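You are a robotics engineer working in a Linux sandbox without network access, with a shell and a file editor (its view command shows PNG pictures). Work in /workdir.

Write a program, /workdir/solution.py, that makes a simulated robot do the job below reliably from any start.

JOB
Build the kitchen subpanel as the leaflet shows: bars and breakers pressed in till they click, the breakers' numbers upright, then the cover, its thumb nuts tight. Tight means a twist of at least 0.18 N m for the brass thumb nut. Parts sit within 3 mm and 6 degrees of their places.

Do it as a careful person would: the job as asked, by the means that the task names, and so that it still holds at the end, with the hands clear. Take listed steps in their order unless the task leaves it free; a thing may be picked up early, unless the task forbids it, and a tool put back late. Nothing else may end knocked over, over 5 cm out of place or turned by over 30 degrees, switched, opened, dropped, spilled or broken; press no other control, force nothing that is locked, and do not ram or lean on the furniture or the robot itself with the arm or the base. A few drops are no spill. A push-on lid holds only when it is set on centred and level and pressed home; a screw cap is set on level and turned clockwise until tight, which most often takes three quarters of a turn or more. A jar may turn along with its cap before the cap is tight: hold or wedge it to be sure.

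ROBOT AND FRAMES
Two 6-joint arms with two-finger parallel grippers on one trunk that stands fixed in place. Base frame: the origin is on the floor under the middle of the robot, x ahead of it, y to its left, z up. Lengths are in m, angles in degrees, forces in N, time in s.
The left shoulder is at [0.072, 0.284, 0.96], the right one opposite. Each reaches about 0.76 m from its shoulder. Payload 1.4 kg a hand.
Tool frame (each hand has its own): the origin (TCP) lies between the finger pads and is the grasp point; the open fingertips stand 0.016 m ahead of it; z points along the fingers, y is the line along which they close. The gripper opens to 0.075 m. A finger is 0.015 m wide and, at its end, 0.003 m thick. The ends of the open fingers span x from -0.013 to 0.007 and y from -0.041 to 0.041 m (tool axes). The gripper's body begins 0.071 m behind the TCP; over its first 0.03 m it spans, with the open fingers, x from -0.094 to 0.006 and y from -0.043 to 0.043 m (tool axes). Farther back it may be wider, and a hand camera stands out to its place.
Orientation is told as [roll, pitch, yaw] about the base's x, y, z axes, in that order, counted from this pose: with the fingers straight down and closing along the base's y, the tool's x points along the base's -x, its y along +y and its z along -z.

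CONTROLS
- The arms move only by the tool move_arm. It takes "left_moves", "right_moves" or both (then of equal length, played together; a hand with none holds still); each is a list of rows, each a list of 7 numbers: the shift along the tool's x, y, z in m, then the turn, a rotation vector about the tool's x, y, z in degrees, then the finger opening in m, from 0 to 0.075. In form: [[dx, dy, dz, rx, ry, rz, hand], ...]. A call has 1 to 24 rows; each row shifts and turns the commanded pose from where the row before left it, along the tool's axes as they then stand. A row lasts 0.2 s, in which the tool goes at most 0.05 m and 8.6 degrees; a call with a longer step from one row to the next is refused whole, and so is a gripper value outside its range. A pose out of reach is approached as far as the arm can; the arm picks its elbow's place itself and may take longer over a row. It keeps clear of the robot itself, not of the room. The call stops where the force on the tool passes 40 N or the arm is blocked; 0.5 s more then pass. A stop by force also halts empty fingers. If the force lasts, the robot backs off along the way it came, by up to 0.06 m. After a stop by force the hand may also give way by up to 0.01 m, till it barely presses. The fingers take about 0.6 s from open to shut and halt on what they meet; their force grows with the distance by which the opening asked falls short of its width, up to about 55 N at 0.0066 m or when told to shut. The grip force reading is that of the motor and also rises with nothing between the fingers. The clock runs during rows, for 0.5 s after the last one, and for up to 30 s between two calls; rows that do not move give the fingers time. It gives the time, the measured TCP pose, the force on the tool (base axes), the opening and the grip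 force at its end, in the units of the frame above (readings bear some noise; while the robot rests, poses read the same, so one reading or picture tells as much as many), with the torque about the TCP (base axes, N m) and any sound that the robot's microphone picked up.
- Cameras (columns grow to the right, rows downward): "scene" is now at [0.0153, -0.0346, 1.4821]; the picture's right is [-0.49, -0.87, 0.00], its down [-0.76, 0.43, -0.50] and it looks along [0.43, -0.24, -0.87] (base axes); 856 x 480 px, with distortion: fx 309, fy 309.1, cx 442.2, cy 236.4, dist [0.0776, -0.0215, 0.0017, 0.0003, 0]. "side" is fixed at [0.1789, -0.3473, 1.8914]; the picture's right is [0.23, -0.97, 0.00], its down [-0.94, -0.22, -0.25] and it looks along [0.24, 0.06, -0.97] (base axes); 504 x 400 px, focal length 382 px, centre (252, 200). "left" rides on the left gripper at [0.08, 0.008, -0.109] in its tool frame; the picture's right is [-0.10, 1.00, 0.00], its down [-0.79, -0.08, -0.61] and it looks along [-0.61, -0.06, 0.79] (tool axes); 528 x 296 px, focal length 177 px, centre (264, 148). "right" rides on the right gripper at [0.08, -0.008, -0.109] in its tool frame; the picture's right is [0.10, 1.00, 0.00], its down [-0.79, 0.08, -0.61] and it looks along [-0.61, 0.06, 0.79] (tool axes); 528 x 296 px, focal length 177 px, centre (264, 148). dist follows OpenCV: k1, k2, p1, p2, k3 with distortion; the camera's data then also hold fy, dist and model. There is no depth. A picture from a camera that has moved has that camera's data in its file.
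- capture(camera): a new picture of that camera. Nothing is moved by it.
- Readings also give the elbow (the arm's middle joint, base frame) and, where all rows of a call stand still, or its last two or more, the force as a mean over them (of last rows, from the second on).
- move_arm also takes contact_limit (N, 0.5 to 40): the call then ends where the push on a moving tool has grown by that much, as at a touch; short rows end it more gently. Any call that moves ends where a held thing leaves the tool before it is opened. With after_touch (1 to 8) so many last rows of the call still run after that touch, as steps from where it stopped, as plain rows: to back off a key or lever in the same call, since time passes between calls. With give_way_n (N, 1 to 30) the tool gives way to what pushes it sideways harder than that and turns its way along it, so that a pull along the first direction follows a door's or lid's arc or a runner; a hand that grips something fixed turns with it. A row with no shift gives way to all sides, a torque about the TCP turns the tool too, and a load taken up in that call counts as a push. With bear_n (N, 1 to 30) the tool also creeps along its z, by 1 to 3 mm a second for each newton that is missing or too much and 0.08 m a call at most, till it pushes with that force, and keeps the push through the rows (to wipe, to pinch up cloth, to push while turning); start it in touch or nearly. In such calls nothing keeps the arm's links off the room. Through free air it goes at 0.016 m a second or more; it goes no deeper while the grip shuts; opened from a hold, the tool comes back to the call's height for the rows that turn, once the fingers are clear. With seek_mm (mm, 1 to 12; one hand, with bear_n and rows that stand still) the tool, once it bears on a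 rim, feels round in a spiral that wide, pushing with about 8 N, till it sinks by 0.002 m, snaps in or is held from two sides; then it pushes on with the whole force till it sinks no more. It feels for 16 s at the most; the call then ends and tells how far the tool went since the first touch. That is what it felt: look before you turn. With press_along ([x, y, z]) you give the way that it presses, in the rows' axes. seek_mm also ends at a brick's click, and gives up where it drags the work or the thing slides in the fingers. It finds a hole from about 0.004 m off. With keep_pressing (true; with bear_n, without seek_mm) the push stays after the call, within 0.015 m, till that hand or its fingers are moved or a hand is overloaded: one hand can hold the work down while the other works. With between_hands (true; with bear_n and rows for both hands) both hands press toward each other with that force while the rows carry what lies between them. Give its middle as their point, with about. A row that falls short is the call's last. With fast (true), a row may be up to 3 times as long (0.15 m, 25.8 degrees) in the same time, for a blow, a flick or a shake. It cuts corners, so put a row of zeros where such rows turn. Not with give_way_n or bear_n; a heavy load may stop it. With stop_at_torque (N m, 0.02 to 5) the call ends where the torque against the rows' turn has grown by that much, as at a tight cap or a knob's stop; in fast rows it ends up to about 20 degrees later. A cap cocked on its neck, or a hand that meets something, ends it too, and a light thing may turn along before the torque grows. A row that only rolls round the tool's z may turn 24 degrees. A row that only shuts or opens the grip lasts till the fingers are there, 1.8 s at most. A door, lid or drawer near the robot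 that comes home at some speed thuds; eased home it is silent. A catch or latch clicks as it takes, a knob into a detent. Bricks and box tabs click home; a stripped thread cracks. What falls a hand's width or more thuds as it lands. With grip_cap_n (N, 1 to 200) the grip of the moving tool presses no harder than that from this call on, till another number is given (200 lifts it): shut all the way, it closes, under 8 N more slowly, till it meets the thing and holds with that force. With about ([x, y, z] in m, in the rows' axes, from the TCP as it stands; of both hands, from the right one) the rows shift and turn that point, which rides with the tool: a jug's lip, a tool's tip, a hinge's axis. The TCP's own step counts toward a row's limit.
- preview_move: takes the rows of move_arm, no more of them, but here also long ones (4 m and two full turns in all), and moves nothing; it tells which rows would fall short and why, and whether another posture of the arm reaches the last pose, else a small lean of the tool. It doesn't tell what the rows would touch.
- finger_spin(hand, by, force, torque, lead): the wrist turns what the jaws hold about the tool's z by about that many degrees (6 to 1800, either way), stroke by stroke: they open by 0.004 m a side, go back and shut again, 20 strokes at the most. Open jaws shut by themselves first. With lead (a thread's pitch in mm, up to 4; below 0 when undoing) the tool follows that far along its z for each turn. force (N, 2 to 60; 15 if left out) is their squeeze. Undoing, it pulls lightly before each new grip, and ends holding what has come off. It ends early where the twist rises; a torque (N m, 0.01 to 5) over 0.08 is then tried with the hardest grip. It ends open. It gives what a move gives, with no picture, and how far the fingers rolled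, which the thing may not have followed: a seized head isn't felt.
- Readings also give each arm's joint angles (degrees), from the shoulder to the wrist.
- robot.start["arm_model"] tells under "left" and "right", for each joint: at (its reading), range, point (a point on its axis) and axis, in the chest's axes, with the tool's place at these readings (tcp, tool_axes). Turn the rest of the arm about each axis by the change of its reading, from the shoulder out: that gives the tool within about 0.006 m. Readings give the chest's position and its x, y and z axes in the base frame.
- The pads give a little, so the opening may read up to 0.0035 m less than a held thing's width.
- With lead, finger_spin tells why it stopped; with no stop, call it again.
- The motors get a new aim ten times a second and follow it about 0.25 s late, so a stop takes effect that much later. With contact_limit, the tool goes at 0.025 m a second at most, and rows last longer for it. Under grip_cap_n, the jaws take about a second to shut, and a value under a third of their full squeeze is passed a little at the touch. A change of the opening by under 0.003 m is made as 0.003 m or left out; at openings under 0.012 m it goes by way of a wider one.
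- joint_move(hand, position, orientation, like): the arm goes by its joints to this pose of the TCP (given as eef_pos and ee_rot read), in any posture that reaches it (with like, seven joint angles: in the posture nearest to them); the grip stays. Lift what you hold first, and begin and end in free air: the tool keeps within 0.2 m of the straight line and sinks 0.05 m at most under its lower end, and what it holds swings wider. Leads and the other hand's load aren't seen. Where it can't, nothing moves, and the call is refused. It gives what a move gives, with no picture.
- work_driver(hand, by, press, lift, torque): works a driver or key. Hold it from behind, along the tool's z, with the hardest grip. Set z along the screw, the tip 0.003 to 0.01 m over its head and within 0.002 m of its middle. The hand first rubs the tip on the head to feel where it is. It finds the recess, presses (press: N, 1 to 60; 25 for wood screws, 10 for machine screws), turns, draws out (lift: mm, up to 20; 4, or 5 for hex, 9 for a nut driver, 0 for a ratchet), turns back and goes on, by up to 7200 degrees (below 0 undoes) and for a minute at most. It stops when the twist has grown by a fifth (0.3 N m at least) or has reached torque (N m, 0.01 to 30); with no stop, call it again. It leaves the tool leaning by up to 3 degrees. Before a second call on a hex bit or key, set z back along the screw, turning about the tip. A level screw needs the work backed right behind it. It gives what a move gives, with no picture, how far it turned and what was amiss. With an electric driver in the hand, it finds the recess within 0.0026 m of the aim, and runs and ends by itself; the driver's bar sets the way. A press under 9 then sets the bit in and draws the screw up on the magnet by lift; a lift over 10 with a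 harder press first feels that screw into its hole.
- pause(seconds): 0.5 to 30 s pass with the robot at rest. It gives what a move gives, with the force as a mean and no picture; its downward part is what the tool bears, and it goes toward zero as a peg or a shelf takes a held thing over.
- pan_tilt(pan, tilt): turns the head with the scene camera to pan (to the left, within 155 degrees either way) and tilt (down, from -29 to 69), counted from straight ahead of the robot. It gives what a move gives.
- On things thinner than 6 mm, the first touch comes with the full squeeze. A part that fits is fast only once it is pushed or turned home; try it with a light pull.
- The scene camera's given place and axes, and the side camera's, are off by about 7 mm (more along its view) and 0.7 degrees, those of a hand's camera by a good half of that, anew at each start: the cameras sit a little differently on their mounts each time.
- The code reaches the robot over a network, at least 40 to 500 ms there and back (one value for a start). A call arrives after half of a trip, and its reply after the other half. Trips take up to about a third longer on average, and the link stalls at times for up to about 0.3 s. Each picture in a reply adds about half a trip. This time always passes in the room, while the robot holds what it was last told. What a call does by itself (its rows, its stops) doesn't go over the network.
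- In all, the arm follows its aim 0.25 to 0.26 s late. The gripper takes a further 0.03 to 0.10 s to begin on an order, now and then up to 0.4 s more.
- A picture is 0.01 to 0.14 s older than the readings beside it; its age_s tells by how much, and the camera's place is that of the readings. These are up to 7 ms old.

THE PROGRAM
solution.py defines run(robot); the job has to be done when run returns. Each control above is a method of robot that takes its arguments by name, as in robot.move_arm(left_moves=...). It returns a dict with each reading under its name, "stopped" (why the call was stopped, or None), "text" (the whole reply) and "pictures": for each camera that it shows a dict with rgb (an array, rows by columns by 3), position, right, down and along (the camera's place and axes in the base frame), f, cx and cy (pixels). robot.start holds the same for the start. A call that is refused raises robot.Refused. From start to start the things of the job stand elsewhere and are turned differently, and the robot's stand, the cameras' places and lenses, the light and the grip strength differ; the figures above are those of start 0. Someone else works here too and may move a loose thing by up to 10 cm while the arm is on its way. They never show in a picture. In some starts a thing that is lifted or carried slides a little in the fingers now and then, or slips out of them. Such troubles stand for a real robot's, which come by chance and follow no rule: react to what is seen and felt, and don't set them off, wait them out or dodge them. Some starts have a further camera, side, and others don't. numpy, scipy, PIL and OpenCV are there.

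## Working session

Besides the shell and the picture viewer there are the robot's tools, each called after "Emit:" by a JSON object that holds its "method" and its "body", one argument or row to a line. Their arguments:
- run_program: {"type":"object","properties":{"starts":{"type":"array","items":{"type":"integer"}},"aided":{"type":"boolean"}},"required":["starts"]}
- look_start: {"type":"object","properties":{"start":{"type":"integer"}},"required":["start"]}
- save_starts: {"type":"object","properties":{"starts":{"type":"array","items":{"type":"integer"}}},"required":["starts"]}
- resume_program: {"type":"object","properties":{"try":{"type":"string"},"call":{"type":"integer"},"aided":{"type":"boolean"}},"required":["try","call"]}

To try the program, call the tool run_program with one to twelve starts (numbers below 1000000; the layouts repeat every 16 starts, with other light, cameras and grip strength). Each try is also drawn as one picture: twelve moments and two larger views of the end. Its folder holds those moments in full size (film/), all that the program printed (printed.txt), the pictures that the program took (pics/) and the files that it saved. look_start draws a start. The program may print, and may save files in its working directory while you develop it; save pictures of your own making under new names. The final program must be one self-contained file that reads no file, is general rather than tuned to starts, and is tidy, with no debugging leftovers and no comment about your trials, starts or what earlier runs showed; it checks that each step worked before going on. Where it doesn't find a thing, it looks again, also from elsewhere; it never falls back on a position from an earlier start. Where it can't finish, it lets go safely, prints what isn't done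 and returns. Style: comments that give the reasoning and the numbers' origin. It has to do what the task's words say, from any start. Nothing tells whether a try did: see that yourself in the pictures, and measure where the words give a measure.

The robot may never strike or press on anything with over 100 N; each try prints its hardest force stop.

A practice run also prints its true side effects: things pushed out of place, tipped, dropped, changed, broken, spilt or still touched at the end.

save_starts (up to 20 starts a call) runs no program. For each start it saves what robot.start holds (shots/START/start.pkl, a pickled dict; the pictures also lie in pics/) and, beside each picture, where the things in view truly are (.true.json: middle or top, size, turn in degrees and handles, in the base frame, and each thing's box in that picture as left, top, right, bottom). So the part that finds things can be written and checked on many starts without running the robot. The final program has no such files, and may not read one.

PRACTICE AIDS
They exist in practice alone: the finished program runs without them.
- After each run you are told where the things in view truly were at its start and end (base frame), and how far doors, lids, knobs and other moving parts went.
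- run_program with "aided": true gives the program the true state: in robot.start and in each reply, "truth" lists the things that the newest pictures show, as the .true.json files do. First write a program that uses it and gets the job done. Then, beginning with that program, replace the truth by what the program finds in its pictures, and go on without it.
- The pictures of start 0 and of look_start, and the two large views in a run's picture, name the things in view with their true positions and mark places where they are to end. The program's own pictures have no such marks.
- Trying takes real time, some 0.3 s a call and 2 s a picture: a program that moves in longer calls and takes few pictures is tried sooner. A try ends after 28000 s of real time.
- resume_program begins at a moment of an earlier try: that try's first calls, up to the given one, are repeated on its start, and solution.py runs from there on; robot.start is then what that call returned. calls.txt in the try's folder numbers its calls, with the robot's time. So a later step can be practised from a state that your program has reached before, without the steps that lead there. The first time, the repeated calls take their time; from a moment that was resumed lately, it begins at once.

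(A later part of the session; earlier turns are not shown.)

```bash
cd /workdir && cat src/work.py
```

```text
from plan import *


def widest(cell, thing, tools, width, most=0.02):
    """The widest opening, up to most beyond the thing's width, at which the gripper keeps clear at these poses."""
    openings = np.minimum(width + np.arange(most, 0.005, -0.002), 0.075)
    gaps = np.array([hand_gap(np.array(tools), opening, cell.solids(thing)[1:]).min() for opening in openings])
    return openings[np.argmax(np.minimum(gaps, 0.004) + 0.3 * openings - 10 * np.maximum(0.001 - gaps, 0))]


def approach(cell, thing, T, width, opening):
    """The pose just clear of a thing from which the gripper has the most room on its way to the grasp T."""
    ways = np.array([mix * np.array([0, 0, 1]) - (1 - mix) * T[:3, 2] for mix in (1, 0.67, 0.33, 0)])
    ways = pose(ways[:, None] / np.linalg.norm(ways, axis=1)[:, None, None] * np.arange(0.004, 0.041, 0.004)[:, None]) @ T
    way = max(ways, key=lambda tools: np.minimum(hand_gap(tools, opening, cell.solids()[1:]), 0.008).sum())
    clear = hand_gap(way, max(width - 0.008, 0), [(thing.kind.blocks, thing.T)]) > 0.006
    return way[max(clear.argmax(), 2) if clear.any() else -1]


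def look_closely(cell, arm, thing):
    """Brings the map of a thing and its neighbours, and the tool's place among them, up to date.

    If the thing isn't there, it is looked for elsewhere, and the answer is False."""
    cam = arm.picture()
    snap(cell, ("close", cell.things.index(thing)))  #dev
    located = cell.locate(arm, cam)
    claim(cell, cam, thing)
    if weigh_poses(cell, arm, cam, thing, [thing.T])[1][0] < 400:
        # It is hidden from here: the hand looks from above, and comes back.
        joints = arm.joints()
        note("hidden")  #dev
        look_again(cell, arm, thing, thing.middle)
        cell.travel(arm, joints)
        cell.locate(arm, arm.picture())
        return thing.T is not None
    if not (examine(cell, arm, cam, thing) or examine(cell, arm, cam, thing, 0.13) or thing.resting and examine_askew(cell, arm, cam, thing)):
        cell.phantoms.append((thing.name, thing.middle))
        look_again(cell, arm, thing, thing.middle)
        return False
    if thing.resting:
        # That the thing rests on the bench tells the camera's height and tilt, also where the box is out of sight.
        shapes, things = cell.scene(cam, arm)
        k = things.index(thing)
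        fit = Fit(cam, shapes, [k, 0] if located else [k], [k], diagonal(loose(0.002, 0.3), planar(thing.T, 0.003, rad(2))), BENCH, False)
        thing.T = fit.things[k][1]
        arm.believe(cam.T)
        note("close", "located" if located else "", cell.last_locate[0], "%.2f" % cell.last_locate[1], fmt(cell.last_locate[2][:3]), fmt(fit.x[:3] * 1e3))  #dev
    for other in cell.things:
        if other is not thing and other.T is not None and not other.home and np.linalg.norm(other.middle - thing.middle) < 0.13:
            old = other.T
            fit = cell.refit(arm, cam, other, 0.003, 3)
            if fit.share.max() < 0.45:
                other.T = old
                # A neighbour in good view that doesn't match may lie another way, and so be in the fingers' way.
                if fit.count > 100 and other.name != "cover":
                    examine(cell, arm, cam, other, 0.03)
    return True


def moved(A, B):
    """Whether two poses differ by more than a plan's slack."""
    return np.linalg.norm((A - B)[:3, 3]) > 0.015 or np.linalg.norm((A - B)[:3, :3]) > 0.3


def take(cell, arm, thing, g):
    """Picks a thing up with its grasp number g. Returns False if a look shows that the plan no longer holds."""
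    G, width, planned = thing.kind.tools[g], thing.kind.widths[g], thing.T
    arm.grip(widest(cell, thing, [planned @ G], width))
    cell.travel(arm, arm.solve(lookout(planned @ G))[0])
    if not look_closely(cell, arm, thing):
        thing.blame(g, 1.0)
        return False
    thing.T = min(thing.T @ thing.kind.turns, key=lambda T: np.linalg.norm(T - planned))
    T = thing.T @ G
    opening = widest(cell, thing, [T], width)
    if moved(T, planned @ G) or not np.isfinite(strain(*arm.solve(T), 0.5)) or hand_gap(T[None], opening, cell.solids(thing)[1:])[0] < -cell.daring:
        note("replan", fmt(six(inv(planned) @ thing.T)), strain(*arm.solve(T), 0.5))  #dev
        thing.blame(g, 0.2)
        return False
    arm.grip(opening)
    hover = approach(cell, thing, T, width, opening)
    arm.line(hover, speed=0.06)
    for _ in range(2):
        arm.settle(hover, 0.0018 if opening > width + 0.007 else 0.001, PAD, tries=3)
        arm.line(T, speed=0.04)
        if np.linalg.norm(offset(T, arm.tool(), PAD)[:3]) < 0.01:
            if arm.settle(T, 0.0018, PAD, 0.8) < 0.005:
                arm.grip(0)
            break
        # A finger has landed on something. The command has gone on, and is taken back before anything is dragged.
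        note("LANDED", fmt(six(inv(T) @ arm.tool())))  #dev
        arm.aim = arm.aim + arm.wound
        arm.line(hover, speed=0.06)
    note("gripped", fmt(six(inv(T) @ arm.tool())), "w %.1f of %.1f, open %.0f" % (arm.width * 1e3, width * 1e3, opening * 1e3), fmt((hover - T)[:3, 3] * 1e3, 0))  #dev
    # The pads give by up to 3.5 mm.
    if not -0.005 < arm.width - width < 0.002:
        arm.grip(opening)
        arm.line(hover, lookout(T))
        thing.lead = 0.0
        raise Setback("the fingers missed")
    # The pads have turned and pushed the thing's faces into line with their own.
    off = inv(T) @ arm.tool()
    cell.held, cell.origin, arm.load = thing, thing.T if thing.resting else None, arm.width
    cell.grasp = cell.anchor = G @ pose(off[:3, 3] * (1, 0, 1), rot(1, logm(off[:3, :3])[1]))
    cell.down, cell.slid = -T[2, :3], False
    arm.line(up(arm.tool(), 0.03))
    return True


def drag(cell, thing, after, start, end):
    """Draws a thing over the bench with the shut fingertips on its top, from start to end, towards the pose after."""
    planned = thing.T
    cost, arm, tools, tip = drag_hand(cell, np.linspace(start, end, 3), cell.solids(thing))
    note("drag", thing.name, "%.1f" % cost, arm.hand, fmt(start[:2] * 1e3, 0), fmt((end - start)[:2] * 1e3, 0))  #dev
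    arm.grip(0)
    cell.travel(arm, arm.solve(lookout(tools[0]))[0])
    if not look_closely(cell, arm, thing):
        return
    thing.T = min(thing.T @ thing.kind.turns, key=lambda T: np.linalg.norm(T - planned))
    if moved(thing.T, planned):
        return
    shift = pose(apply(thing.T @ inv(planned), start) - start)
    tools, thing.pulled = shift @ tools, thing.pulled + 1
    # Pads grip a little better than the bench does, so a push of a few times its weight takes the thing along.
    force = {"ground bar": 7, "green breaker": 5}.get(thing.name, 3) + min(thing.pulled, 4)
    way = (end - start) / np.linalg.norm(end - start)
    arm.settle(arm.over(tools[0], 0.008, tip), 0.002, tip, turn=0.01)
    arm.push((0, 0, -force), tip, arm.lower(tools[0], tip))
    arm.line(*tools[1:], speed=0.04, touch=True, bend=arm.bend(force * (0.5 * way - (0, 0, 1)), tip))
    thing.T = shift @ after
    arm.relax()
    arm.line(up(arm.tool(), 0.02), lookout(arm.tool()))
    cam = arm.picture()
    cell.locate(arm, cam)
    if not examine(cell, arm, cam, thing, 0.05):
        look_again(cell, arm, thing, (start + end) / 2)


def watch(cell, arm, T):
    """Looks at the held thing and the box. Returns the thing's shift and turn from pose T, and whether it showed."""
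    cam = arm.picture()
    snap(cell, "watch")  #dev
    share = refit_held(cell, arm, cam)
    cell.locate(arm, cam)
    miss = offset(T, arm.tool() @ inv(cell.grasp))
    note("watch", mmd(miss), "held %.2f" % share, fmt(six(inv(cell.anchor) @ cell.grasp)), "slid" * cell.slid, cell.last_locate[0], "%.2f" % cell.last_locate[1], truly(cell, cell.held, arm.tool() @ inv(cell.grasp)))  #dev
    cell.scene(cam, arm); show(cell, cam, [cell.held.T], cell.held)  #dev
    return miss, share > 0.1


def align(cell, arm, T, height, within, turn=0.03, tries=5):
    """Brings the held thing to where it will sink by this height to pose T, by pictures of it and of the box."""
    for k in range(tries + 1):
        hover = arm.over(T @ cell.grasp, height, cell.foot)
        if k and arm.settle(hover, within, cell.foot, turn=turn, tries=0) < within:
            return
        if k < tries:
            arm.settle(hover, 0.7 * within, cell.foot, turn=turn)
            if not watch(cell, arm, hover @ inv(cell.grasp))[1]:
                raise Setback("the camera doesn't see what the hand holds")


def carry(cell, arm, poses, fees, entry, height):
    """Takes the held thing to about this height over that of the poses which suits the grasp best, and returns the pose."""
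    there, solids = None, cell.solids()
    for _ in range(4):
        tools = poses @ cell.grasp
        cost = fees + strain(*arm.solve(tools), 0.5)
        if entry is not None:
            cost += strain(*arm.solve(entry @ tools), 0.3) / 2 + squint(tools, solids)
        some = np.isfinite(cost)
        if some.any():
            cost[some] += tightness([arm], tools[some], np.full(some.sum(), arm.width), solids, SWING * (entry is None))[0]
        if not np.isfinite(cost.min()):
            break
        if there is not None and cost[there] < cost.min() + 1.5:
            return poses[there]
        there = cost.argmin()
        note("carry to", there, "%.1f" % cost[there])  #dev
        goal = arm.solve(up(tools[there], height) if entry is None else arm.over(tools[there], height, cell.foot))[0]
        cell.travel(arm, goal, detour(cell, arm, goal))
        watch(cell, arm, poses[there])
    raise Setback("the grasp doesn't suit the place")


def touch_down(cell, arm, T, force):
    """Lowers the held thing to pose T and lets it bear with a force. Returns its shift and turn from T."""
    joints = arm.lower(T @ cell.grasp, cell.foot)
    pre = offset(T, arm.tool() @ inv(cell.grasp))  #dev
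    arm.push((0, 0, -force), cell.foot, joints)
    mid = offset(T, arm.tool() @ inv(cell.grasp))  #dev
    arm.relax()
    note("down", mmd(pre), mmd(mid), mmd(offset(T, arm.tool() @ inv(cell.grasp))))  #dev
    return offset(T, arm.tool() @ inv(cell.grasp))


def let_go(cell, arm, T):
    """Opens the fingers on the held thing, which comes to rest at T, and draws the hand away."""
    thing, tool, width = cell.held, arm.tool(), arm.width + 0.001
    opening = widest(cell, thing, [tool], width, 0.014)
    cell.held, thing.T = None, T
    arm.grip(opening)
    arm.line(approach(cell, thing, tool, width, opening), lookout(tool), speed=0.06)


def put_down(cell, arm, T):
    """Sets the held thing on the bench: at pose T, or elsewhere if there is none or the way it is held doesn't allow that."""
    thing = cell.held
    stops, tolls = stops_for(cell, thing)
    # Held so that it can't be set on any face, it is let go with its lowest corner, or the fingers', just over the bench.
    tools = pose(stops[::7, None, :3, 3], rot(2, rad([-60, 0, 60])) @ rot(1, rad(-30)) @ DOWN).reshape(-1, 4, 4)
    balls = cell.balls(arm)
    tools[:, 2, 3] += BENCH + 0.002 - (apply(tools, balls[:, :3])[..., 2] - balls[:, 3]).min(1)
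    if T is not None:
        stops, tolls = np.concatenate([[T], stops]), np.r_[0, 4 + tolls + np.linalg.norm(stops - T, axis=(1, 2))]
    stops, tolls = np.concatenate([stops, tools @ inv(cell.grasp)]), np.r_[tolls, np.full(len(tools), 30)]
    for _ in range(3):
        T = carry(cell, arm, stops, tolls, None, 0.03)
        arm.settle(arm.over(T @ cell.grasp, 0.012, cell.foot), 0.003, cell.foot, turn=0.06)
        miss = touch_down(cell, arm, T, 2.0)
        if miss[2] < 0.012:
            break
        # Something is in the way there.
        tolls = tolls + 20 * (np.linalg.norm((stops - T)[:, :3, 3], axis=1) < 0.06)
    let_go(cell, arm, pose(miss[:3] * (1, 1, 0)) @ T)
    if not thing.resting:
        look_again(cell, arm, thing, thing.middle)


def sweep(cell, arm, rake, thing, shove):
    """Pushes a thing that the fingers can't reach with the part that they hold, and puts that back."""
    for height in (0.05, 0.025):
        options = rakings(cell, thing, rake, shove, cell.grasp[None], [arm])
        if not options:
            raise Setback("the grasp doesn't suit the stroke")
        way = options[0][3]
        note("rake", "over" if height > .03 else "down", "%.1f" % options[0][0], fmt(apply(inv(cell.box), thing.middle)[:2] * 1e3, 0), fmt((way[-1] - way[0])[:2, 3] * 1e3, 0))  #dev
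        cell.travel(arm, arm.solve(up(way[0] @ cell.grasp, height))[0])
        watch(cell, arm, way[0])
    tools, tip = way @ cell.grasp, apply(inv(cell.grasp), rake.kind.outline[(rake.kind.outline @ way[0, 2, :3]).argmin()])
    arm.settle(arm.over(tools[0], 0.018, tip), 0.002, tip, turn=0.02)
    arm.lower(tools[0], tip)
    note("rake down", mmd(offset(tools[0], arm.tool(), tip)))  #dev
    # It slides on the bench under a light push, and stops where the arm gives by more than pushing a part takes.
    for T in tools[1:]:
        arm.line(T, speed=0.05, touch=True, bend=arm.bend((0, 0, -1), tip))
        note("raked", mmd(offset(T, arm.tool(), tip)))  #dev
        if np.linalg.norm(offset(T, arm.tool(), tip)[:3]) > 0.016:
            break
    shift = (apply(arm.tool(), tip) - apply(tools[0], tip)) * (1, 1, 0)
    thing.T, centre = pose(shift) @ thing.T, thing.middle + 0.7 * shift
    arm.relax()
    arm.line(up(arm.tool(), 0.03))
    watch(cell, arm, way[-1])
    try:
        put_down(cell, arm, cell.origin)
    finally:
        thing.T, thing.strayed = None, True
    look_again(cell, arm, thing, centre)


def fingertips(cell, thing, S):
    """The arm, opening, tool pose and point between the fingertips that press hardest on a part in its seat S.

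    The tips stand side by side along the box, and the hand leans about that line, so both bear and the part can't tip.
    The wrist sets the limit, so the push should slant away from the arm: from the part's near side, astride a toggle."""
    if "bar" in thing.name:
        half, spots = 0.007, [(-0.002, y, 0.024, 0.008) for y in (0, 0.005, -0.005, 0.01, -0.01)]
    else:
        half, spots = 0.0195, [(x, 0, NOSE / 1000, 0.012) for x in (0.001, 0.004, 0.007)]
        spots += [(x, 0, NOSE / 1000, thing.kind.size[1] - 0.007) for x in (-0.005, -0.011)]
    yaws, leans, points = (v.ravel() for v in np.mgrid[-30:31:5, -70:31:2, :len(spots)])
    R, spots, openings = S[:3, :3] @ rot(2, rad(yaws)) @ rot(1, rad(leans)) @ DOWN, np.array(spots)[points, :3], np.array(spots)[points, 3]
    low = FINGERS[((R @ FINGERS[:, :3].T)[:, 2] - FINGERS[:, 3]).argmin(1)]
    tips = low[:, :3] * (1, 0, 1) - low[:, 3:4] * R[:, 2]
    tools, ways, options = pose(apply(S, spots) - (R @ tips[..., None])[..., 0], R), -spots / spots[:, 2:] @ S[:3, :3].T, []
    # A slanting push loses some of its force to the seat's walls; both tips have to stand on the part's top.
    fees = crowding(hand_gap(up(tools, 0.004), openings, cell.solids()) + 0.001) + 3 * np.linalg.norm(ways[:, :2], axis=1)
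< truncated lines 279-549 >
...f %.0f" % (arm.width * 1e3, arm.reply[arm.hand + "_gripper_force"]), "tz %.2f" % arm.reply[arm.hand + "_torque"][2], fmt(six(inv(way[-1]) @ arm.tool())), arm.reply.get("heard"))  #dev
        k = np.linalg.norm(way - arm.tool(), axis=(1, 2)).argmin()
        thing.turned += 5 * k
        arm.grip(0.044, grip_cap_n=200)
    arm.follow(arm.solve(way[k::-1])[0])
    return tight


def tighten(cell, thing, S):
    """Runs a nut down its stud and tightens it. Returns whether it is tight on the cover."""
    arm, way = best_stroke(cell, thing, S)
    if arm is None:
        return False
    arm.grip(0.044)
    thing.T = S
    before = nut_height(cell, arm, thing, way)
    arm.settle(up(way[0], 0.025), 0.003, PAD, tries=2)
    arm.line(up(way[0], THREAD * max(1 - thing.turned / 360 / TURNS, 0)), speed=0.06)
    most, firm, done = thing.turned + 360 * (TURNS + 3), False, False
    while not done and thing.turned < most:
        here = up(way, THREAD * max(1 - thing.turned / 360 / TURNS, 0))
        # Squeezed with 25 N the pads slip at about 0.35 N m, which spares the thread when the nut comes home at speed.
        # Then the full grip and a slow turn have to meet 0.3 N m at once: well over the 0.18 asked for.
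        tight = stroke(arm, thing, here[:6], 200, 0.3, 8) if firm else stroke(arm, thing, here, 25, 0.2, 37)
        done, firm = firm and tight, tight
    note("turned", thing.turned, done)  #dev
    arm.line(up(arm.tool(), 0.025))
    # A nut that binds early stands high. The height seen is off by up to 3 mm, but by the same before and after.
    after = nut_height(cell, arm, thing, way)
    return done and (thing.turned > 180 * TURNS or after < 0.0025 or before - after > 0.003)


def fit_nut(cell, arm, thing, S):
    """The nut takes its stud from 2.5 mm off, but along the line of sight a picture of it is out by up to 6 mm.

    So it is first set on the stud's tip with its hole well aside, and then at one spot after another till it sinks lower."""
    end = carry(cell, arm, *goals_for(cell, thing.name, S), 0.03)
    depth, sight = (STUD_TIP - RIM - 2) / 1000 - THREAD, (end @ cell.grasp @ arm.mount - end)[:3, 3]
    along, steep = sight * (1, 1, 0) / np.linalg.norm(sight[:2]), sight[2] ** 2 / (sight @ sight)
    tip, error = -np.inf, 0.0
    for spot in ((0, 5), (0, 0), (2, 0), (-2, 0), (1, -2), (1, 2), (4.5, 0), (-4, 0), (0, 0)):
        aim = pose(np.array(spot) / 1000 @ (along, np.cross(along, (0, 0, 1))) + (0, 0, error)) @ end
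        align(cell, arm, up(aim, depth), 0.008, 0.001, 0.01, 3)
        felt = touch_down(cell, arm, aim, 1.0)[2] - depth
        # Two touches are compared by the joints alone, since each picture shifts the heights a little.
        height = apply(forward(arm.hand, arm.read), PAD)[2]
        note("felt", spot, "%.1f %.1f" % (felt * 1e3, (height - tip) * 1e3), "elev %.0f" % np.degrees(np.arcsin(steep ** .5)))  #dev
        if height > tip:
            tip, error = height, np.clip(error + felt, -0.004, 0.003) * steep
        # One that is lower may also have slipped down beside the stud, 11 mm off or more.
        elif height < tip - 0.0045 and np.linalg.norm(watch(cell, arm, end)[0][:2]) < 0.007:
            return let_go(cell, arm, end)
        arm.line(up(arm.tool(), 0.008 + tip - height), speed=0.04)
    raise Setback("the nut doesn't find its stud")


# For each sort of part: how it is brought onto its seat, and how it is made fast there.
METHODS = dict(bar=(fit_bar, press), breaker=(fit_breaker, press), cover=(fit_cover, check_cover), nut=(fit_nut, tighten))


def transfer(cell, thing, steps, finish):
    """Carries out a plan as long as it holds. In its last step the held thing goes to the function finish, if there is one."""
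    note("plan", thing.name, desc(thing, steps))  #dev
    thing.T = steps[0][2]
    for left, (arm, g, start, goal) in enumerate(steps, 1 - len(steps)):
        try:
            if thing.T is None or moved(thing.T, start) or not take(cell, arm, thing, g):
                return
            # Each use makes a grasp a little dearer, so that plans can't go round in a circle.
            thing.blame(g, 0.1)
            if left or finish is None:
                put_down(cell, arm, goal)
            else:
                finish(cell, arm, thing)
        except Setback:
            thing.blame(g, 1.5)
            raise


def by_pull(cell, thing, without=(), most=np.inf):
    """The move that drags a breaker to where it is easier to take, if that costs less than most.

    The metal parts cling to the bench more than to a fingertip."""
    pull = thing.resting and "breaker" in thing.name and plan_pull(cell, thing, without, most - thing.pulled)
    return functools.partial(drag, cell, thing, *pull) if pull else None


def clear_for(cell, thing, other, spared):
    """The move that takes another part away from a thing, if there is one."""
    stops = stops_for(cell, other, avoid=[(thing.middle, 0.2), (other.middle, 0.1)])
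    return next_move(cell, [other], (*stops, None), spared=(*spared, thing)) if len(spared) < 2 and other not in spared else None


def by_rake(cell, thing, spared):
    """The move that pushes a thing nearer with another part, or makes way for that; if there is one."""
    if not thing.resting or thing.name == "cover" or not (raking := plan_raking(cell, thing)):
        return None
    shove, rake, steps = raking
    note("raking", thing.name, fmt(shove[2] * 1e3, 0), fmt(shove[0][:2], 2), [t.name for t in shove[3]])  #dev
    if shove[3]:
        return next(filter(None, (clear_for(cell, thing, other, spared) for other in shove[3])), None)
    return functools.partial(transfer, cell, rake, steps, functools.partial(sweep, thing=thing, shove=shove))


def next_move(cell, things, goals, finish=None, spared=()):
    """The move that best helps one of the things towards the goal poses, as a function to call; None if there is none."""
    cost, steps, thing = min(((*plan(cell, t, *goals), t) for t in things), key=lambda option: option[0])
    if steps:
        hardship = effort(cell, thing, thing.T, cell.solids(thing))
        note("next", thing.name, "%.1f %.1f" % (cost, hardship))  #dev
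        move = hardship > 4 and by_pull(cell, thing, most=hardship) or hardship > 7 and by_rake(cell, thing, spared)
        return move or functools.partial(transfer, cell, thing, steps, finish)
    if move := next(filter(None, (by_rake(cell, t, spared) for t in things if behind(cell, t))), None):
        return move
    # Rather than pull a thing awkwardly, room is made for it.
    for most in (5, np.inf):
        if move := next(filter(None, (by_pull(cell, t, most=most) for t in things)), None):
            return move
        # That neighbour goes whose absence, with that of the nearer ones, frees it.
        for t in things if len(spared) < 2 else ():
            others = [o for o in cell.things if o.T is not None and not o.home and o is not t and o not in spared and o.name != "cover"]
            others = sorted(others, key=lambda o: np.linalg.norm(o.middle - t.middle))[:5]
            for k, other in enumerate(others):
                if most == 5 and plan(cell, t, *goals, without=others[:k + 1])[1] or by_pull(cell, t, others[:k + 1], most):
                    if move := clear_for(cell, t, other, spared):
                        return move
    return next(filter(None, (by_rake(cell, t, spared) for t in things if not behind(cell, t))), None)


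def choose(cell, name, S):
    """The next move for a part of this name and its seat S, or None."""
    glance(cell)
    loose = [t for t in cell.things if t.T is not None and not t.home]
    # What lies behind the box, or badly and can't be dragged, is fetched first: that takes the empty box, or a bar as a rake.
    bench, box, *fixed = cell.solids(*[t for t in loose if t.name != "cover"])
    built = [block("steel", 100, 150, (0, STUD_TIP + 5))], cell.box
    for t in loose:
        urgent = t.name != name and (behind(cell, t) or t.resting and t.name.endswith(("bar", "nut")))
        if urgent and effort(cell, t, t.T, [bench, built if behind(cell, t) else box, *fixed]) > 4:
            if move := next_move(cell, [t], (*stops_for(cell, t), None)):
                return move
    things = [t for t in loose if t.name == name]
    # One that is in the box already would be in another's way.
    things = [t for t in things if not t.resting] or things
    return next_move(cell, things, goals_for(cell, name, S), functools.partial(METHODS[name.split()[-1]][0], S=S)) if things else None


# A fit or a plan that comes out empty or singular is a setback like any other.
TROUBLES = (Setback, ValueError, IndexError, TypeError)


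def recover(cell):
    """Frees the hand after a setback: what it has lost is looked for, and what it holds is put back."""
    arm, thing, cell.arm.load = cell.arm, cell.held, 0.0
    arm.relax()
    where = arm.tool()
    with contextlib.suppress(Stopped):
        arm.line(up(where, 0.04), speed=0.06)
    if thing and arm.width < 0.005:
        cell.held = None
        look_again(cell, arm, thing, where[:3, 3])
    elif thing:
        arm.load = arm.width
        put_down(cell, arm, cell.origin)


def on_seat(thing, S, slack=1.0):
    """Whether a thing stands on the seat S, or up its stud, give or take what a picture from afar leaves open.

    A bar or breaker may be off along its length, with one end on the rim: from there it can be drawn in."""
    miss = min((offset(S, T) for T in thing.T @ thing.kind.turns), key=lambda miss: np.linalg.norm(miss[3:]))
    allowed, long = np.array([0.005, 0.005, 0.009, 0.15, 0.15, 0.2]), thing.kind.size[:2].argmax()
    if thing.name.endswith(("bar", "breaker")):
        allowed[[long, 4 - long]] = 0.028, 0.28
    return np.linalg.norm(miss / allowed) < slack


def open_seats(cell):
    """The leaflet's parts that are not fitted, each with its seat."""
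    return [(name, cell.box @ S) for name, S in LEAFLET if not any(t.home and np.allclose(t.T, cell.box @ S) for t in cell.things)]


def mend(cell, near):
    """A latch has let go since the work at this place began: presses the likeliest part again."""
    # The part that has just clicked is less likely than its neighbours, and so is one that has been pressed in vain.
    thing = min(cell.clicked, key=lambda t: (np.linalg.norm(t.T[:3, 3] - near) or 0.045) + 0.08 * t.pressed)
    S, thing.pressed = thing.T, thing.pressed + 1
    note("MEND", thing.name, fmt(S[:2, 3] * 1e3, 0))  #dev
    try:
        press(cell, thing, S)
    finally:
        # One that has jumped off its seat is fitted anew; one that merely doesn't show is taken to be there still.
        thing.home = thing.T is None or on_seat(thing, S)
        thing.T = S if thing.home else thing.T


def search_anew(cell, name):
    """Forgets what is known of the loose parts of this name, and looks for them. One that doesn't show keeps its last place."""
    things = [t for t in cell.things if t.name == name and not t.home]
    known, cell.phantoms = [t.T for t in things], []
    for t in things:
        t.T, t.mishaps, t.strayed = None, 0.0, True
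    survey(cell)
    for t, T in zip(things, known):
        if t.T is None and T is not None and all(o.T is None or np.linalg.norm((o.T - T)[:3, 3]) > 0.02 for o in things):
            t.T = T


def install(cell, name, S):
    """Brings a part of this name to its seat S and makes it fast, deciding anew after every move. Returns whether that worked."""
    troubled, done, vain, searches, cell.daring, seats = False, False, 0, 0, 0.0, len(open_seats(cell))
    for _ in range(50):
        try:
            if troubled:
                recover(cell)
            troubled = False
            save(cell, name)  #dev
            # The cover would hide a part that has come loose.
            if cell.robot.latched < len(cell.clicked) and (done or name == "cover"):
                mend(cell, S[:3, 3])
                continue
            if done or len(open_seats(cell)) > seats:
                return True
            things = [t for t in cell.things if t.name == name and not t.home and t.T is not None]
            thing = next((t for t in things if on_seat(t, S, 2.5)), None)
            # A part that is askew, or has been pressed thrice in vain, is set in afresh if it can be. A nut is never pulled at.
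            fresh = not thing or "nut" not in name and (vain > 2 or not on_seat(thing, S))
            if move := fresh and choose(cell, name, S):
                vain = 0
                move()
            elif thing:
                vain += 1
                done = METHODS[name.split()[-1]][1](cell, thing, S)
                if done:
                    thing.T, thing.home = S, True
                    continue
                note("NOT FAST", name)  #dev
                if thing.T is None:
                    look_again(cell, cell.arm, thing, S[:3, 3])
            elif (searches := searches + 1) < 5:
                note("NO MOVE", name, len(things))  #dev
                search_anew(cell, name)
                cell.daring = 0.001 * searches
            if searches == 5 or vain > 14:
                break
        except (TypeError, ValueError, IndexError, AttributeError, KeyError, NameError, StopIteration):  #dev
            note("CRASH", name, crashed(), loud=True); troubled = True  #dev
        except (*TROUBLES, cell.robot.Refused) as setback:
            note("SETBACK", name, setback)  #dev
            print(f"Setback with the {name}: {str(setback).split(';')[0]}")
            troubled = True
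    return False


def begin(cell):
    """Finds the box, calibrates both arms on it and finds the parts. Returns whether that worked."""
    for _ in range(3):
        with contextlib.suppress(*TROUBLES, cell.robot.Refused):
            cell.things = [Thing(name) for name in TELLTALE for part, _ in LEAFLET if part == name]
            if (cam := find_box(cell)) is not None:
                survey(cell, sum((cell.calibrate(arm) for arm in cell.arms), [cam]))
                return True
        note("BEGIN AGAIN", loud=True)  #dev
    return False


def stand_down(cell):
    """Puts down what a hand may still hold, and takes both hands away."""
    for step in (recover, recover, recover, *[functools.partial(Cell.park, arm=arm) for arm in cell.arms * 2]):
        if cell.held or step is not recover:
            with contextlib.suppress(*TROUBLES, cell.robot.Refused):
                step(cell)


def run(robot):
    cv2.setNumThreads(1)
    cell = Cell(robot)
    # A few rounds to spare, for parts that come loose again.
    for _ in range(len(LEAFLET) + 8 if begin(cell) else 0):
        if not open_seats(cell) or not install(cell, *open_seats(cell)[0]):
            break
    stand_down(cell)
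    left = [name for name, _ in (LEAFLET if cell.box is None else open_seats(cell))]
    left += ["a bar or breaker has come loose"] * (cell.robot.latched < len(cell.clicked))
    print("Not done: " + ", ".join(left) if left else "The subpanel is built.")
```

```bash
cd /workdir && sed -n 279,550p src/work.py
```

```text
    fees[np.abs(spots[:, 0]) + (openings / 2 + 0.001) * np.abs(np.sin(rad(yaws))) > half - 0.002] = np.inf
    for arm in cell.arms:
        joints, spare = arm.solve(tools)
        bends = np.abs(ways[:, None] @ jacobian(arm.hand, joints, tips)[:, :3] / STIFFNESS)[:, 0]
        cost = strain(joints, spare) + 500 * bends.max(1) + 100 * bends.sum(1) + 200 * bends[:, 4:].sum(1) + np.where(spare > 0.011, 0, 9)
        options += zip(cost + fees, [arm] * len(R), openings, tools, tips)
    note("fingertip cost %.1f" % min(o[0] for o in options), fmt(spots[np.argmin([o[0] for o in options]) % len(R)] * 1e3, 0), yaws[np.argmin([o[0] for o in options]) % len(R)])  #dev
    cost, *best = min(options, key=lambda option: option[0])
    if not np.isfinite(cost):
        raise Setback("no room to press it")
    return best


def force_home(cell, arm, thing, S, tip, joints):
    """Presses harder and harder from these joint readings, till one more latch holds. Returns whether that came about.

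    The push has to aim at the middle of the part's foot. Its line is uncertain, so its aim sweeps across that."""
    latched, way = cell.robot.latched, S[:3, 3] - apply(arm.tool(), tip)
    outward, along = np.array([np.cos(joints[0]), np.sin(joints[0]), 0]), S[:3, thing.kind.size[:2].argmax()]
    across = np.cross(along, (0, 0, min(thing.kind.size.min() / 4, 0.0055)))
    sweep = np.array([(0, 0), (0, 1), (0, -1), (1, -1), (1, 1), (0, 0)]) @ (0.005 * np.sign(along @ outward) * along, across)
    for share, wide in ((0.5, 1), (0.8, 1), (1, 1), (1, 1.5)):
        # The joints' friction turns the push outward by about 4 degrees.
        ways = (way + wide * sweep) / -way[2] - 0.07 * outward
        # At 11.5 degrees of bend in a joint the arm stops as blocked, and at 40 N by force.
        most = ways * np.minimum(rad(10.3) / np.abs(arm.bend(ways, tip)).max(1, keepdims=True), 30)
        with contextlib.suppress(Stopped):
            arm.push([*share * most, 0.2 * most[0]], tip, joints, 0.07)
        slid = (apply(arm.tool(), tip) - S[:3, 3] + way)[:2]
        note("press", "%.1f" % (share * -most[0, 2]), fmt(way * 1e3, 0), fmt(slid * 1e3), fmt(share * -most[:5, 2], 0), arm.reply["stopped"], "snap" * (cell.robot.latched > latched))  #dev
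        if cell.robot.latched > latched or np.linalg.norm(slid) > 0.01:
            break
    return cell.robot.latched > latched


def press(cell, thing, S):
    """Presses a part into its seat S with the fingertips on its top. Returns whether it has clicked.

    One that turns out to stand askew is left so; one that is known to is pressed as the last resort."""
    known, thing.T = [] if on_seat(thing, S) else [thing.T], S
    arm, opening, T, tip = fingertips(cell, thing, S)
    arm.grip(opening)
    cell.travel(arm, arm.solve(arm.over(T, 0.025, tip))[0])
    cam = arm.picture()
    snap(cell, ("press", cell.things.index(thing)))  #dev
    cell.locate(arm, cam)
    claim(cell, cam, thing)
    # A bar that stands on its pocket's rim looks much like one in it, since its screws repeat every 10 mm.
    # So does a breaker that has jumped one end onto the tray's rim, since its top stays where it was.
    if "bar" in thing.name:
        starts = [S @ pose((0, y, abs(y) / 4)) for y in (0, 0.007, -0.007)]
    else:
        starts = [*lookalikes(thing, [S], cam), *[S @ pose((0.015 * s, 0, 0.0035), rot(1, -rad(8) * s)) for s in (1, -1)]]
    for shift, turn in ((0.002, 2), (0.005, 4)):
        poses, merits, borne = judge(cell, arm, cam, thing, [*starts, *known], shift, turn)
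        best = merits.argmax()
        note("seated", fmt(six(inv(S) @ poses[best])), *[fmt(v, 2) for v in cell.last_judge[::2]], borne[best], arm.hand, "lean %.0f" % np.degrees(np.arccos(-T[2, 2])), truly(cell, thing, poses[best]))  #dev
        if borne[best]:
            break
    show(cell, cam, [poses[best]], thing)  #dev
    thing.T = poses[best] if borne[best] else grope(cell, arm, cam, thing, [*known, S])
    if thing.T is None or not on_seat(thing, S, 2.5 if known else 1.3):
        return False
    # A hard landing may have been enough.
    if cell.robot.latched > len(cell.clicked):
        return True
    along, start = S[:3, thing.kind.size[:2].argmax()], pose(offset(S, thing.T, apply(inv(S) @ T, tip))[:3]) @ T
    miss = offset(S, thing.T)[:3] @ along - LOOKS_FARTHER * ("breaker" in thing.name)
    arm.settle(arm.over(start, 0.011, tip), 0.0012, tip, turn=0.01)
    joints = arm.lower(start, tip)
    arm.push((0, 0, -4), tip, joints)
    # Tips that stop high have landed on the toggle.
    before, ready = arm.tool(), offset(start, arm.tool(), tip)[2] < 0.004
    note("landed", mmd(offset(start, arm.tool(), tip)))  #dev
    if ready and abs(miss) > 0.0028:
        # A part that far off may stand on the funnel's rim, and would shoot away: it is first drawn along under a light push.
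        arm.push(-4.5 * np.sign(miss) * along - (0, 0, 6), tip, joints)
        arm.push((0, 0, -4), tip, joints)
        note("drawn %.1f" % (offset(before, arm.tool(), tip)[:3] @ along * 1e3))  #dev
        if abs(offset(before, arm.tool(), tip)[:3] @ along) > 0.002 or abs(miss) > 0.011:
            thing.T, ready = S, False
    clicked = ready and force_home(cell, arm, thing, S, tip, joints)
    arm.relax()
    arm.line(up(arm.tool(), 0.025))
    return clicked


def stand_up(cell, arm, S):
    """Lets a tilted bar drop between the barely opened fingers, and tips it onto its foot with the near one."""
    cell.held.T, cell.held = S, None
    arm.grip(0.018)
    arm.grip(0.028)
    tool = arm.tool()
    tip = apply(tool, (0, -0.014 * np.sign(tool[:3, 1] @ S[:3, 0]), 0.015))
    # The fingertip stops 2 mm short of the upright bar's face; the hand leans on a little, for the sake of its reach.
    end = pose(apply(S, (-0.009, apply(inv(S), tip)[1], 0.017)), expm(-rad(4) * S[:3, 1])) @ pose(-tip) @ tool
    # It rises first, or it would hook under the funnel.
    arm.line(up(tool, max(S[2, 3] + 0.015 - tip[2], 0)), end, speed=0.025, touch=True)
    note("stood up", mmd(offset(end, arm.tool())), fmt(apply(inv(S), tip) * 1e3), "spare %.0f" % (arm.solve(up(end, 0.012))[1] * 1e3))  #dev
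    arm.line(up(end, 0.012), lookout(end), speed=0.06)


def fit_bar(cell, arm, thing, S):
    goal = carry(cell, arm, *goals_for(cell, thing.name, S), 0.025)
    # Tilted, it is drawn against the pocket's near wall, or its far edge would fall on the funnel.
    tilted = goal[2, 2] < 0.999
    bearing = (0, 0, -3.5) - 2 * tilted * S[:3, 0]
    for _ in range(3):
        align(cell, arm, goal, 0.012, 0.0015, thing.kind.size[1] / 2.4, 3)
        joints, ends = arm.lower(goal @ cell.grasp, cell.foot), []
        # The bar is worked to and fro along its length. In the pocket it then moves only by what the arm gives.
        for forces in ((0, 4), (-4,), (4,), (0,)):
            arm.push(bearing + np.outer(forces, S[:3, 1]), cell.foot, joints, 0.04)
            ends.append(apply(arm.tool(), cell.foot) @ S[:3, 1])
        arm.relax()
        note("worked", fmt((np.array(ends) - S[:3, 3] @ S[:3, 1]) * 1e3))  #dev
        # The pocket's funnel takes each end of the bar from 3.2 mm off.
        miss = watch(cell, arm, goal)[0]
        across = abs(miss[0] - 0.001 * tilted) + abs(miss[5]) * thing.kind.size[1] / 2
        if ends[2] - ends[1] < 0.0085 and abs(ends[2] - ends[0]) < 0.0035 and across < 0.0035 and np.abs(miss[1:3]).max() < 0.007:
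            return (stand_up if tilted else let_go)(cell, arm, S)
        arm.line(arm.over(goal @ cell.grasp, 0.014, cell.foot))
    raise Setback("the bar doesn't find its pocket")


def slip_between(cell, arm, S, side):
    """Two neighbours leave a breaker 0.8 mm a side. So it goes in rolled: low edge first, then sliding down one of them."""
    low, toward = apply(inv(cell.grasp), (0, side * 0.0123, 0)), side * S[:3, 1]
    for _ in range(4):
        start = rolled(S, side, 0.004, 7, 0.004)
        align(cell, arm, start, 0.017, 0.0015, 0.04, 3)
        arm.lower(start @ cell.grasp, low)
        note("edge down", fmt(six(inv(start) @ arm.tool() @ inv(cell.grasp))))  #dev
        if offset(start @ cell.grasp, arm.tool(), low)[2] < 0.0035:
            arm.line(rolled(S, side, 0.006, 7) @ cell.grasp, speed=0.01, touch=True, bend=arm.bend(2 * toward - (0, 0, 0.5), low))
            note("edge across", fmt(six(inv(rolled(S, side, 0.006, 7)) @ arm.tool() @ inv(cell.grasp))))  #dev
            arm.line(*[rolled(S, side, *step) @ cell.grasp for step in ((0.009, 2.5), (0.02, 2), (0.028, 1))], speed=0.02, touch=True,
                     bend=arm.bend(toward - (0, 0, 1), low))
            note("between", mmd(offset(rolled(S, side, 0.028, 1), arm.tool() @ inv(cell.grasp))))  #dev
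            if offset(rolled(S, side, 0.028, 1) @ cell.grasp, arm.tool(), low)[2] < 0.007:
                return
        arm.line(arm.over(start @ cell.grasp, 0.02, low), speed=0.05)
    raise Setback("the breaker doesn't get between its neighbours")


def fit_breaker(cell, arm, thing, S):
    sides = neighbours(cell, S, thing.kind.size[1])
    # Two neighbours that look farther as well take up half of that error.
    seen = S @ pose((LOOKS_FARTHER / max(len(sides), 1), 0, 0))
    # If it sits a little deeper in the fingers than planned, it is only let go that much higher.
    goals, fees, entry = goals_for(cell, thing.name, S)
    carry(cell, arm, up(goals, 0.003), fees, entry, 0.057 if sides else 0.027)
    if len(sides) == 2:
        slip_between(cell, arm, seen, sides[0])
        watch(cell, arm, seen)
    elif sides:
        beside = seen @ pose((0, -0.007 * sides[0], 0.025)) @ cell.grasp
        arm.line(up(beside, 0.047))
        arm.settle(up(beside, 0.047), 0.003, cell.foot, tries=2)
        arm.line(beside, speed=0.05)
    # Over a neighbour the fingers can't go all the way down: from there the breaker slides.
    solids = cell.solids()
    height = next((h for h in np.arange(0, 0.03, 0.001) if hand_gap(up(seen, h)[None] @ cell.grasp, arm.width + 0.008, solids)[0] > 0.001), 0.03)
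    # Two neighbours guide it sideways, and would be levered out if it were moved against them.
    end, free = up(seen, height), np.array([1, 0, 1, 0, 1, 0]) if len(sides) == 2 else np.ones(6)
    for k in range(5):
        if len(sides) == 2:
            arm.slide([up(end, h) @ cell.grasp for h in (0.02,) * bool(k) + (0.014, 0.008, 0.004, 0.001, 0)], cell.foot, free)
        else:
            align(cell, arm, end, 0.008 if sides else 0.022, 0.0013, 0.02, 3)
            if height > 0.004:
                arm.lower(end @ cell.grasp, cell.foot)
            else:
                touch_down(cell, arm, end, 2.0)
        # The tray's funnel takes the breaker from 3.2 mm off, less what the picture is out by, and less if it has far to fall.
        miss = watch(cell, arm, end)[0] * free
        if abs(miss[0]) < 0.0022 - 0.06 * (height + miss[2]) + 0.0005 * k and abs(miss[1]) < 0.003 and miss[2] < 0.004 + 0.0005 * k:
            arm.relax()
            return let_go(cell, arm, S)
    raise Setback("the breaker doesn't find its place")


def fit_cover(cell, arm, thing, S):
    carry(cell, arm, *goals_for(cell, thing.name, S), 0.045)
    top, angles = up(S, (STUD_TIP - RIM) / 1000), np.arange(0, 4.1 * np.pi, np.pi / 6)
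    for _ in range(4):
        if cell.robot.latched < len(cell.clicked):
            raise Setback("a part under the cover has come loose")
        align(cell, arm, top, 0.01, 0.0012, 0.12, 4)
        note("aligned", mmd(offset(top, arm.tool() @ inv(cell.grasp))))  #dev
        for radius in (0, 0.002, 0.004):
            if radius:
                # It rests on a stud's tip: it feels round under a light push, till the hole comes by.
                spiral = np.c_[np.cos(angles), np.sin(angles), 0 * angles] * np.linspace(radius - 0.002, radius, len(angles))[:, None]
                arm.line(*pose(spiral) @ up(top, -0.003) @ cell.grasp, speed=0.012, touch=True, bend=arm.bend((0, 0, -1), cell.foot))
                note("spiral", radius, mmd(offset(top, arm.tool() @ inv(cell.grasp))))  #dev
            elif touch_down(cell, arm, up(top, -0.004), 1.0)[2] > 0.0045:
                continue
            if offset(top, arm.tool() @ inv(cell.grasp))[2] < -0.0015:
                arm.line(S @ cell.grasp, speed=0.02, touch=True, bend=arm.bend((0, 0, -1), cell.foot))
                if watch(cell, arm, S)[0][2] < 0.0045:
                    return let_go(cell, arm, S)
        arm.line(up(arm.tool(), 0.008), arm.over(top @ cell.grasp, 0.015, cell.foot), speed=0.04)
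        watch(cell, arm, top)
    raise Setback("the cover doesn't find its studs")


def check_cover(cell, thing, S):
    """Looks from both sides whether the cover lies on the box's rim."""
    thing.T, misses = S, []
    for arm, y in zip(cell.arms, (0.1, -0.1)):
        for cam in hand_view(cell, arm, (-0.03, y, 0.06), (-0.2, y, 0.2)):
            # The cover hides most of the box, so it is fitted together with the camera.
            shapes, things = cell.scene(cam, arm)
            k, tracked = things.index(thing), [n for n, t in enumerate(things) if t in (None, thing) or t.home]
            fit = Fit(cam, shapes, tracked, [k], diagonal(loose(0.003, 0.5), planar(S, 0.002, rad(1), rad(2))), BENCH)
            if fit.share[k] > 0.4:
                misses.append(np.linalg.norm(offset(S, fit.things[k][1], (-0.03, y, 0))[:3]))
            note("cover", fmt(six(inv(S) @ fit.things[k][1])), fmt(fit.share[[0, k]], 2), fmt(np.array(misses) * 1e3), truly(cell, thing, S))  #dev
            show(cell, cam, [fit.things[k][1]], thing)  #dev
    # Its holes' play makes up to 2 mm of that; on a stud's tip it would be 16 mm high.
    thing.T = S if np.mean(misses or 1) < 0.004 else None
    return thing.T is not None


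def best_stroke(cell, thing, S):
    """The arm and the tool poses of the longest clockwise stroke round a stud, the hand leaning about its closing axis."""
    grasps = thing.kind.tools[thing.kind.final & (thing.kind.tools[:, 1, 1] > 0)]
    tools = up(S, 0.002) @ pose(R=rot(2, -rad(np.arange(0, 360, 5)))) @ grasps[:, None]
    flat, solids, options = tools.reshape(-1, 4, 4), cell.solids(thing), []
    gap = np.minimum(hand_gap(flat, 0.026, solids), hand_gap(flat, 0.044, solids))
    for arm in cell.arms:
        joints, spare = arm.solve(flat)
        cost = np.where((gap > 0.003) & (spare > 0.016), strain(joints, spare, 1.5), np.inf).reshape(len(grasps), -1)
        for row, way in zip(np.tile(cost, 2), np.tile(tools, (1, 2, 1, 1))):
            for first in np.nonzero(np.isinf(row[:-1]) & np.isfinite(row[1:]))[0][:2] + 1:
                count = np.isinf(np.r_[row[first:], np.inf]).argmax()
                options.append((count - row[first:first + count].mean(), arm, way[first:first + count]))
    return max(options, key=lambda option: option[0], default=(0, None, None))[1:]


def nut_height(cell, arm, thing, way):
    """Goes to look at a nut from the start of its stroke. Returns how far it stands over the cover."""
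    S = thing.T
    cell.travel(arm, arm.solve(lookout(way[0]))[0])
    cam = arm.picture()
    cell.locate(arm, cam)
    shapes, things = cell.scene(cam, arm)
    k = things.index(thing)
    fit = Fit(cam, shapes, [k], [k], diagonal(np.zeros((6, 0)), np.diag([0.0003, 0.0003, 0.005, 0.005, 0.005, 0])), BENCH)
    note("nut height", fmt(fit.x[6:9] * 1e3), "%.2f" % fit.share[k], cell.last_locate[0], "%.2f" % cell.last_locate[1], truly(cell, thing, S))  #dev
    show(cell, cam, [fit.things[k][1]], thing)  #dev
    return fit.x[8]


def stroke(arm, thing, way, squeeze, twist, turning):
    """Grips a nut and turns it along the way till the twist grows by so much. Returns whether it did."""
    arm.grip(0, grip_cap_n=squeeze)
    if not 0.021 < arm.width < 0.028:
        arm.grip(0.044, grip_cap_n=200)
        thing.T, thing.turned = None, 0
        raise Setback("no nut between the fingers")
    start, tight = arm.tool(), False
    try:
        arm.follow(arm.solve(way[1:])[0], touch=True, turning=turning, stop_at_torque=twist)
    except Stopped as stop:
        tight = "torque" in str(stop)
        if not tight:
            raise
    finally:
        note("stroke", squeeze, tight, "w %.1f f %.0f" % (arm.width * 1e3, arm.reply[arm.hand + "_gripper_force"]), "tz %.2f" % arm.reply[arm.hand + "_torque"][2], fmt(six(inv(way[-1]) @ arm.tool())), arm.reply.get("heard"))  #dev
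        k = np.linalg.norm(way - arm.tool(), axis=(1, 2)).argmin()
```

```bash
cd /workdir && python ev.py 049_start144 900 1809 | cut -c1-220 | head -120
```

```text
049_start144 P15* 915:WHSrx50/40Ury20/20U d P14* 982:drag 995:WHSrx50/40Ury20/20U d P24* 1067:MEND P30 1081:MEND P29 1097:MEND P30 1113:MEND P30 1126:MEND P30 1143:MEND P30 1160:MEND P30 1178:MEND P30 1191:MEND P19 1206:
```

```bash
cd /workdir && cat nn.py; tail -3 runs/049_start144/notes.txt | cut -c1-200; python nn.py 049_start144 960 1100 | cut -c1-200 | head -70
```

```text
import sys,re,glob
# nn.py run a b [regex to drop]
run=sorted(glob.glob('runs/%s*'%sys.argv[1]))[0];a,b=int(sys.argv[2]),int(sys.argv[3]);drop=sys.argv[4] if len(sys.argv)>4 else 'saved|examine|close|align'
L=[l.rstrip() for l in open(run+'/notes.txt')]
for i,l in enumerate(L):
    w=l.split()
    if not w or not w[0].isdigit() or not a<=int(w[0])<=b or re.search(drop,l): continue
    if w[2]=='press' and i+1<len(L) and ' press ' in L[i+1]: continue
    l=re.sub(r'the arm stopped: stopped in row \d+|; the commanded pose.*| breaker|the arm was | on something outside','',l)
    print(re.sub(r' t\d+','',l,count=1)[:150])
1808 t3693 11 white breaker FAILED
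1809 t3697 end 1 latched 11
1809 t3697 saved end cpu 449 rss 310
965 watch [-1.2 -0.6 -0.2 0.3 1.4 0.1] held 0.55 [-0.6 0.1 -0.0 0.2 -0.0 0.0]  2299 0.74 T[-0.2 0.3 0.7]
968 fingertip cost 4.5 [-5 0 61] 0
971 seated [0.6 0.0 0.7 -0.4 -0.2 0.1] [0.74 0.60 0.55 0.66] [0.76 0.68 0.55 0.60] True right lean 20 T[-0.4 0.3 0.8]
977 landed [0.0 0.3 -0.1 0.6 -1.1 -1.9]
978 press 14.2 [5 -1 -62] [0.4 -0.8] [14 14 14 15 14] None snap
982 review 1 1.29 []
982 pull white 1.8 0 0
982 drag white 0.5 right [730 -524] [-52 30]
995 review 1 1.34 []
995 next white 3.9 0.1
995 plan white S[663 -518]-rx50/40-U-ry20/20-U
1002 gripped [-0.2 0.6 -0.9 -0.1 0.0 -0.1] w 39.5 of 40.0, open 60 [-14 11 15]
1003 carry to 0 0.0
1005 watch [3.5 -3.5 30.5 -0.8 -1.0 -0.2] held 0.89 [1.0 -0.0 0.7 -0.1 -0.5 0.1]  1124 0.68 T[-0.4 -0.3 0.0]
1009 down [0.1 1.4 -0.6 -0.0 -0.5 0.3] [0.2 1.3 -0.7 -0.1 -0.5 0.3] [0.4 2.0 -0.1 0.1 -0.5 0.3]
1019 gripped [1.3 -1.4 0.2 0.3 0.2 0.3] w 24.1 of 24.6, open 45 [0 0 16]
1020 carry to 0 0.5
1022 watch [19.5 0.4 54.8 0.7 -7.2 -0.2] held 0.65 [-0.0 0.2 -0.3 0.6 0.9 -0.6]  2512 0.83 T[-1.2 0.9 1.0]
1025 watch [0.8 -1.3 -1.1 0.1 -0.1 -0.3] held 0.62 [-0.3 0.2 -0.2 0.9 1.0 -0.5]  2716 0.76 T[-1.4 -0.0 0.3]
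1030 watch [1.1 -0.1 -1.3 0.6 -0.1 -0.0] held 0.68 [-0.2 0.1 -0.2 0.8 1.1 -0.6]  2734 0.77 T[-1.7 0.0 0.5]
1035 watch [-2.5 0.1 -1.9 0.7 0.4 -0.5] held 0.68 [-0.2 0.1 -0.2 0.8 1.3 -0.6]  2810 0.74 T[-1.4 -0.1 0.1]
1037 edge down [-0.3 0.1 1.0 0.7 -0.3 -0.5]
1038 edge across [1.9 -3.9 3.4 -0.5 -0.3 -0.2]
1039 between [-2.0 -4.9 -5.8 -0.5 0.7 -0.6]
1040 watch [-3.1 -0.5 27.0 1.1 1.6 -0.3] held 0.51 [-0.3 0.1 -0.1 0.6 0.4 -0.6]  3117 0.72 T[-1.4 0.1 0.5]
1046 watch [1.9 -1.5 3.7 -0.2 -0.8 0.2] held 0.44 [-0.4 0.1 -0.1 0.0 0.7 0.1]  2872 0.72 T[-1.0 0.3 0.8]
1053 watch [1.7 -1.3 2.6 -0.2 -0.8 0.1] held 0.55 [-0.2 0.0 0.0 0.1 1.3 -0.1]  2904 0.74 T[-1.8 0.1 0.9]
1056 fingertip cost 4.1 [-5 0 61] 5
1059 seated [0.7 0.0 0.3 -0.2 -0.0 -0.7] [0.23 0.18 0.02 0.22] [0.73 0.69 0.57 0.51] True right lean 16 T[-0.7 -0.3 1.2]
1063 landed [0.7 0.6 0.9 0.6 -0.2 -1.8]
1065 press 23.9 [4 -1 -62] [-0.4 -0.2] [24 24 24 24 24] None snap
1067 MEND blue [558 -315]
1067 fingertip cost 4.1 [-5 0 61] 0
1070 seated [0.2 -0.4 -0.1 -0.0 -0.0 -0.3] [0.70 0.59 0.51 0.60] [0.63 0.52 0.47 0.52] True right lean 16 T[-0.2 0.7 0.6]
1073 landed [-0.8 -0.7 -1.1 1.4 0.3 -0.4]
1079 press 30.0 [6 1 -60] [-0.2 -1.3] [30 30 30 30 30] None
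1081 MEND blue [558 -264]
1081 fingertip cost 4.1 [-5 0 61] 0
1084 seated [0.4 0.3 -0.4 0.2 -0.1 -0.3] [0.73 0.64 0.48 0.67] [0.68 0.58 0.51 0.49] True right lean 16 T[-0.3 0.3 0.9]
1089 landed [2.6 1.0 0.7 -1.4 -0.4 1.3]
1095 press 29.4 [2 -1 -61] [-0.7 0.9] [29 29 30 30 30] None
1097 MEND white [558 -289]
1097 fingertip cost 4.1 [-5 0 61] 0
1100 seated [0.5 0.2 -0.5 0.2 0.2 -0.4] [0.28 0.22 0.04 0.23] [0.73 0.64 0.54 0.46] True right lean 16 T[-0.7 -0.2 1.0]
```

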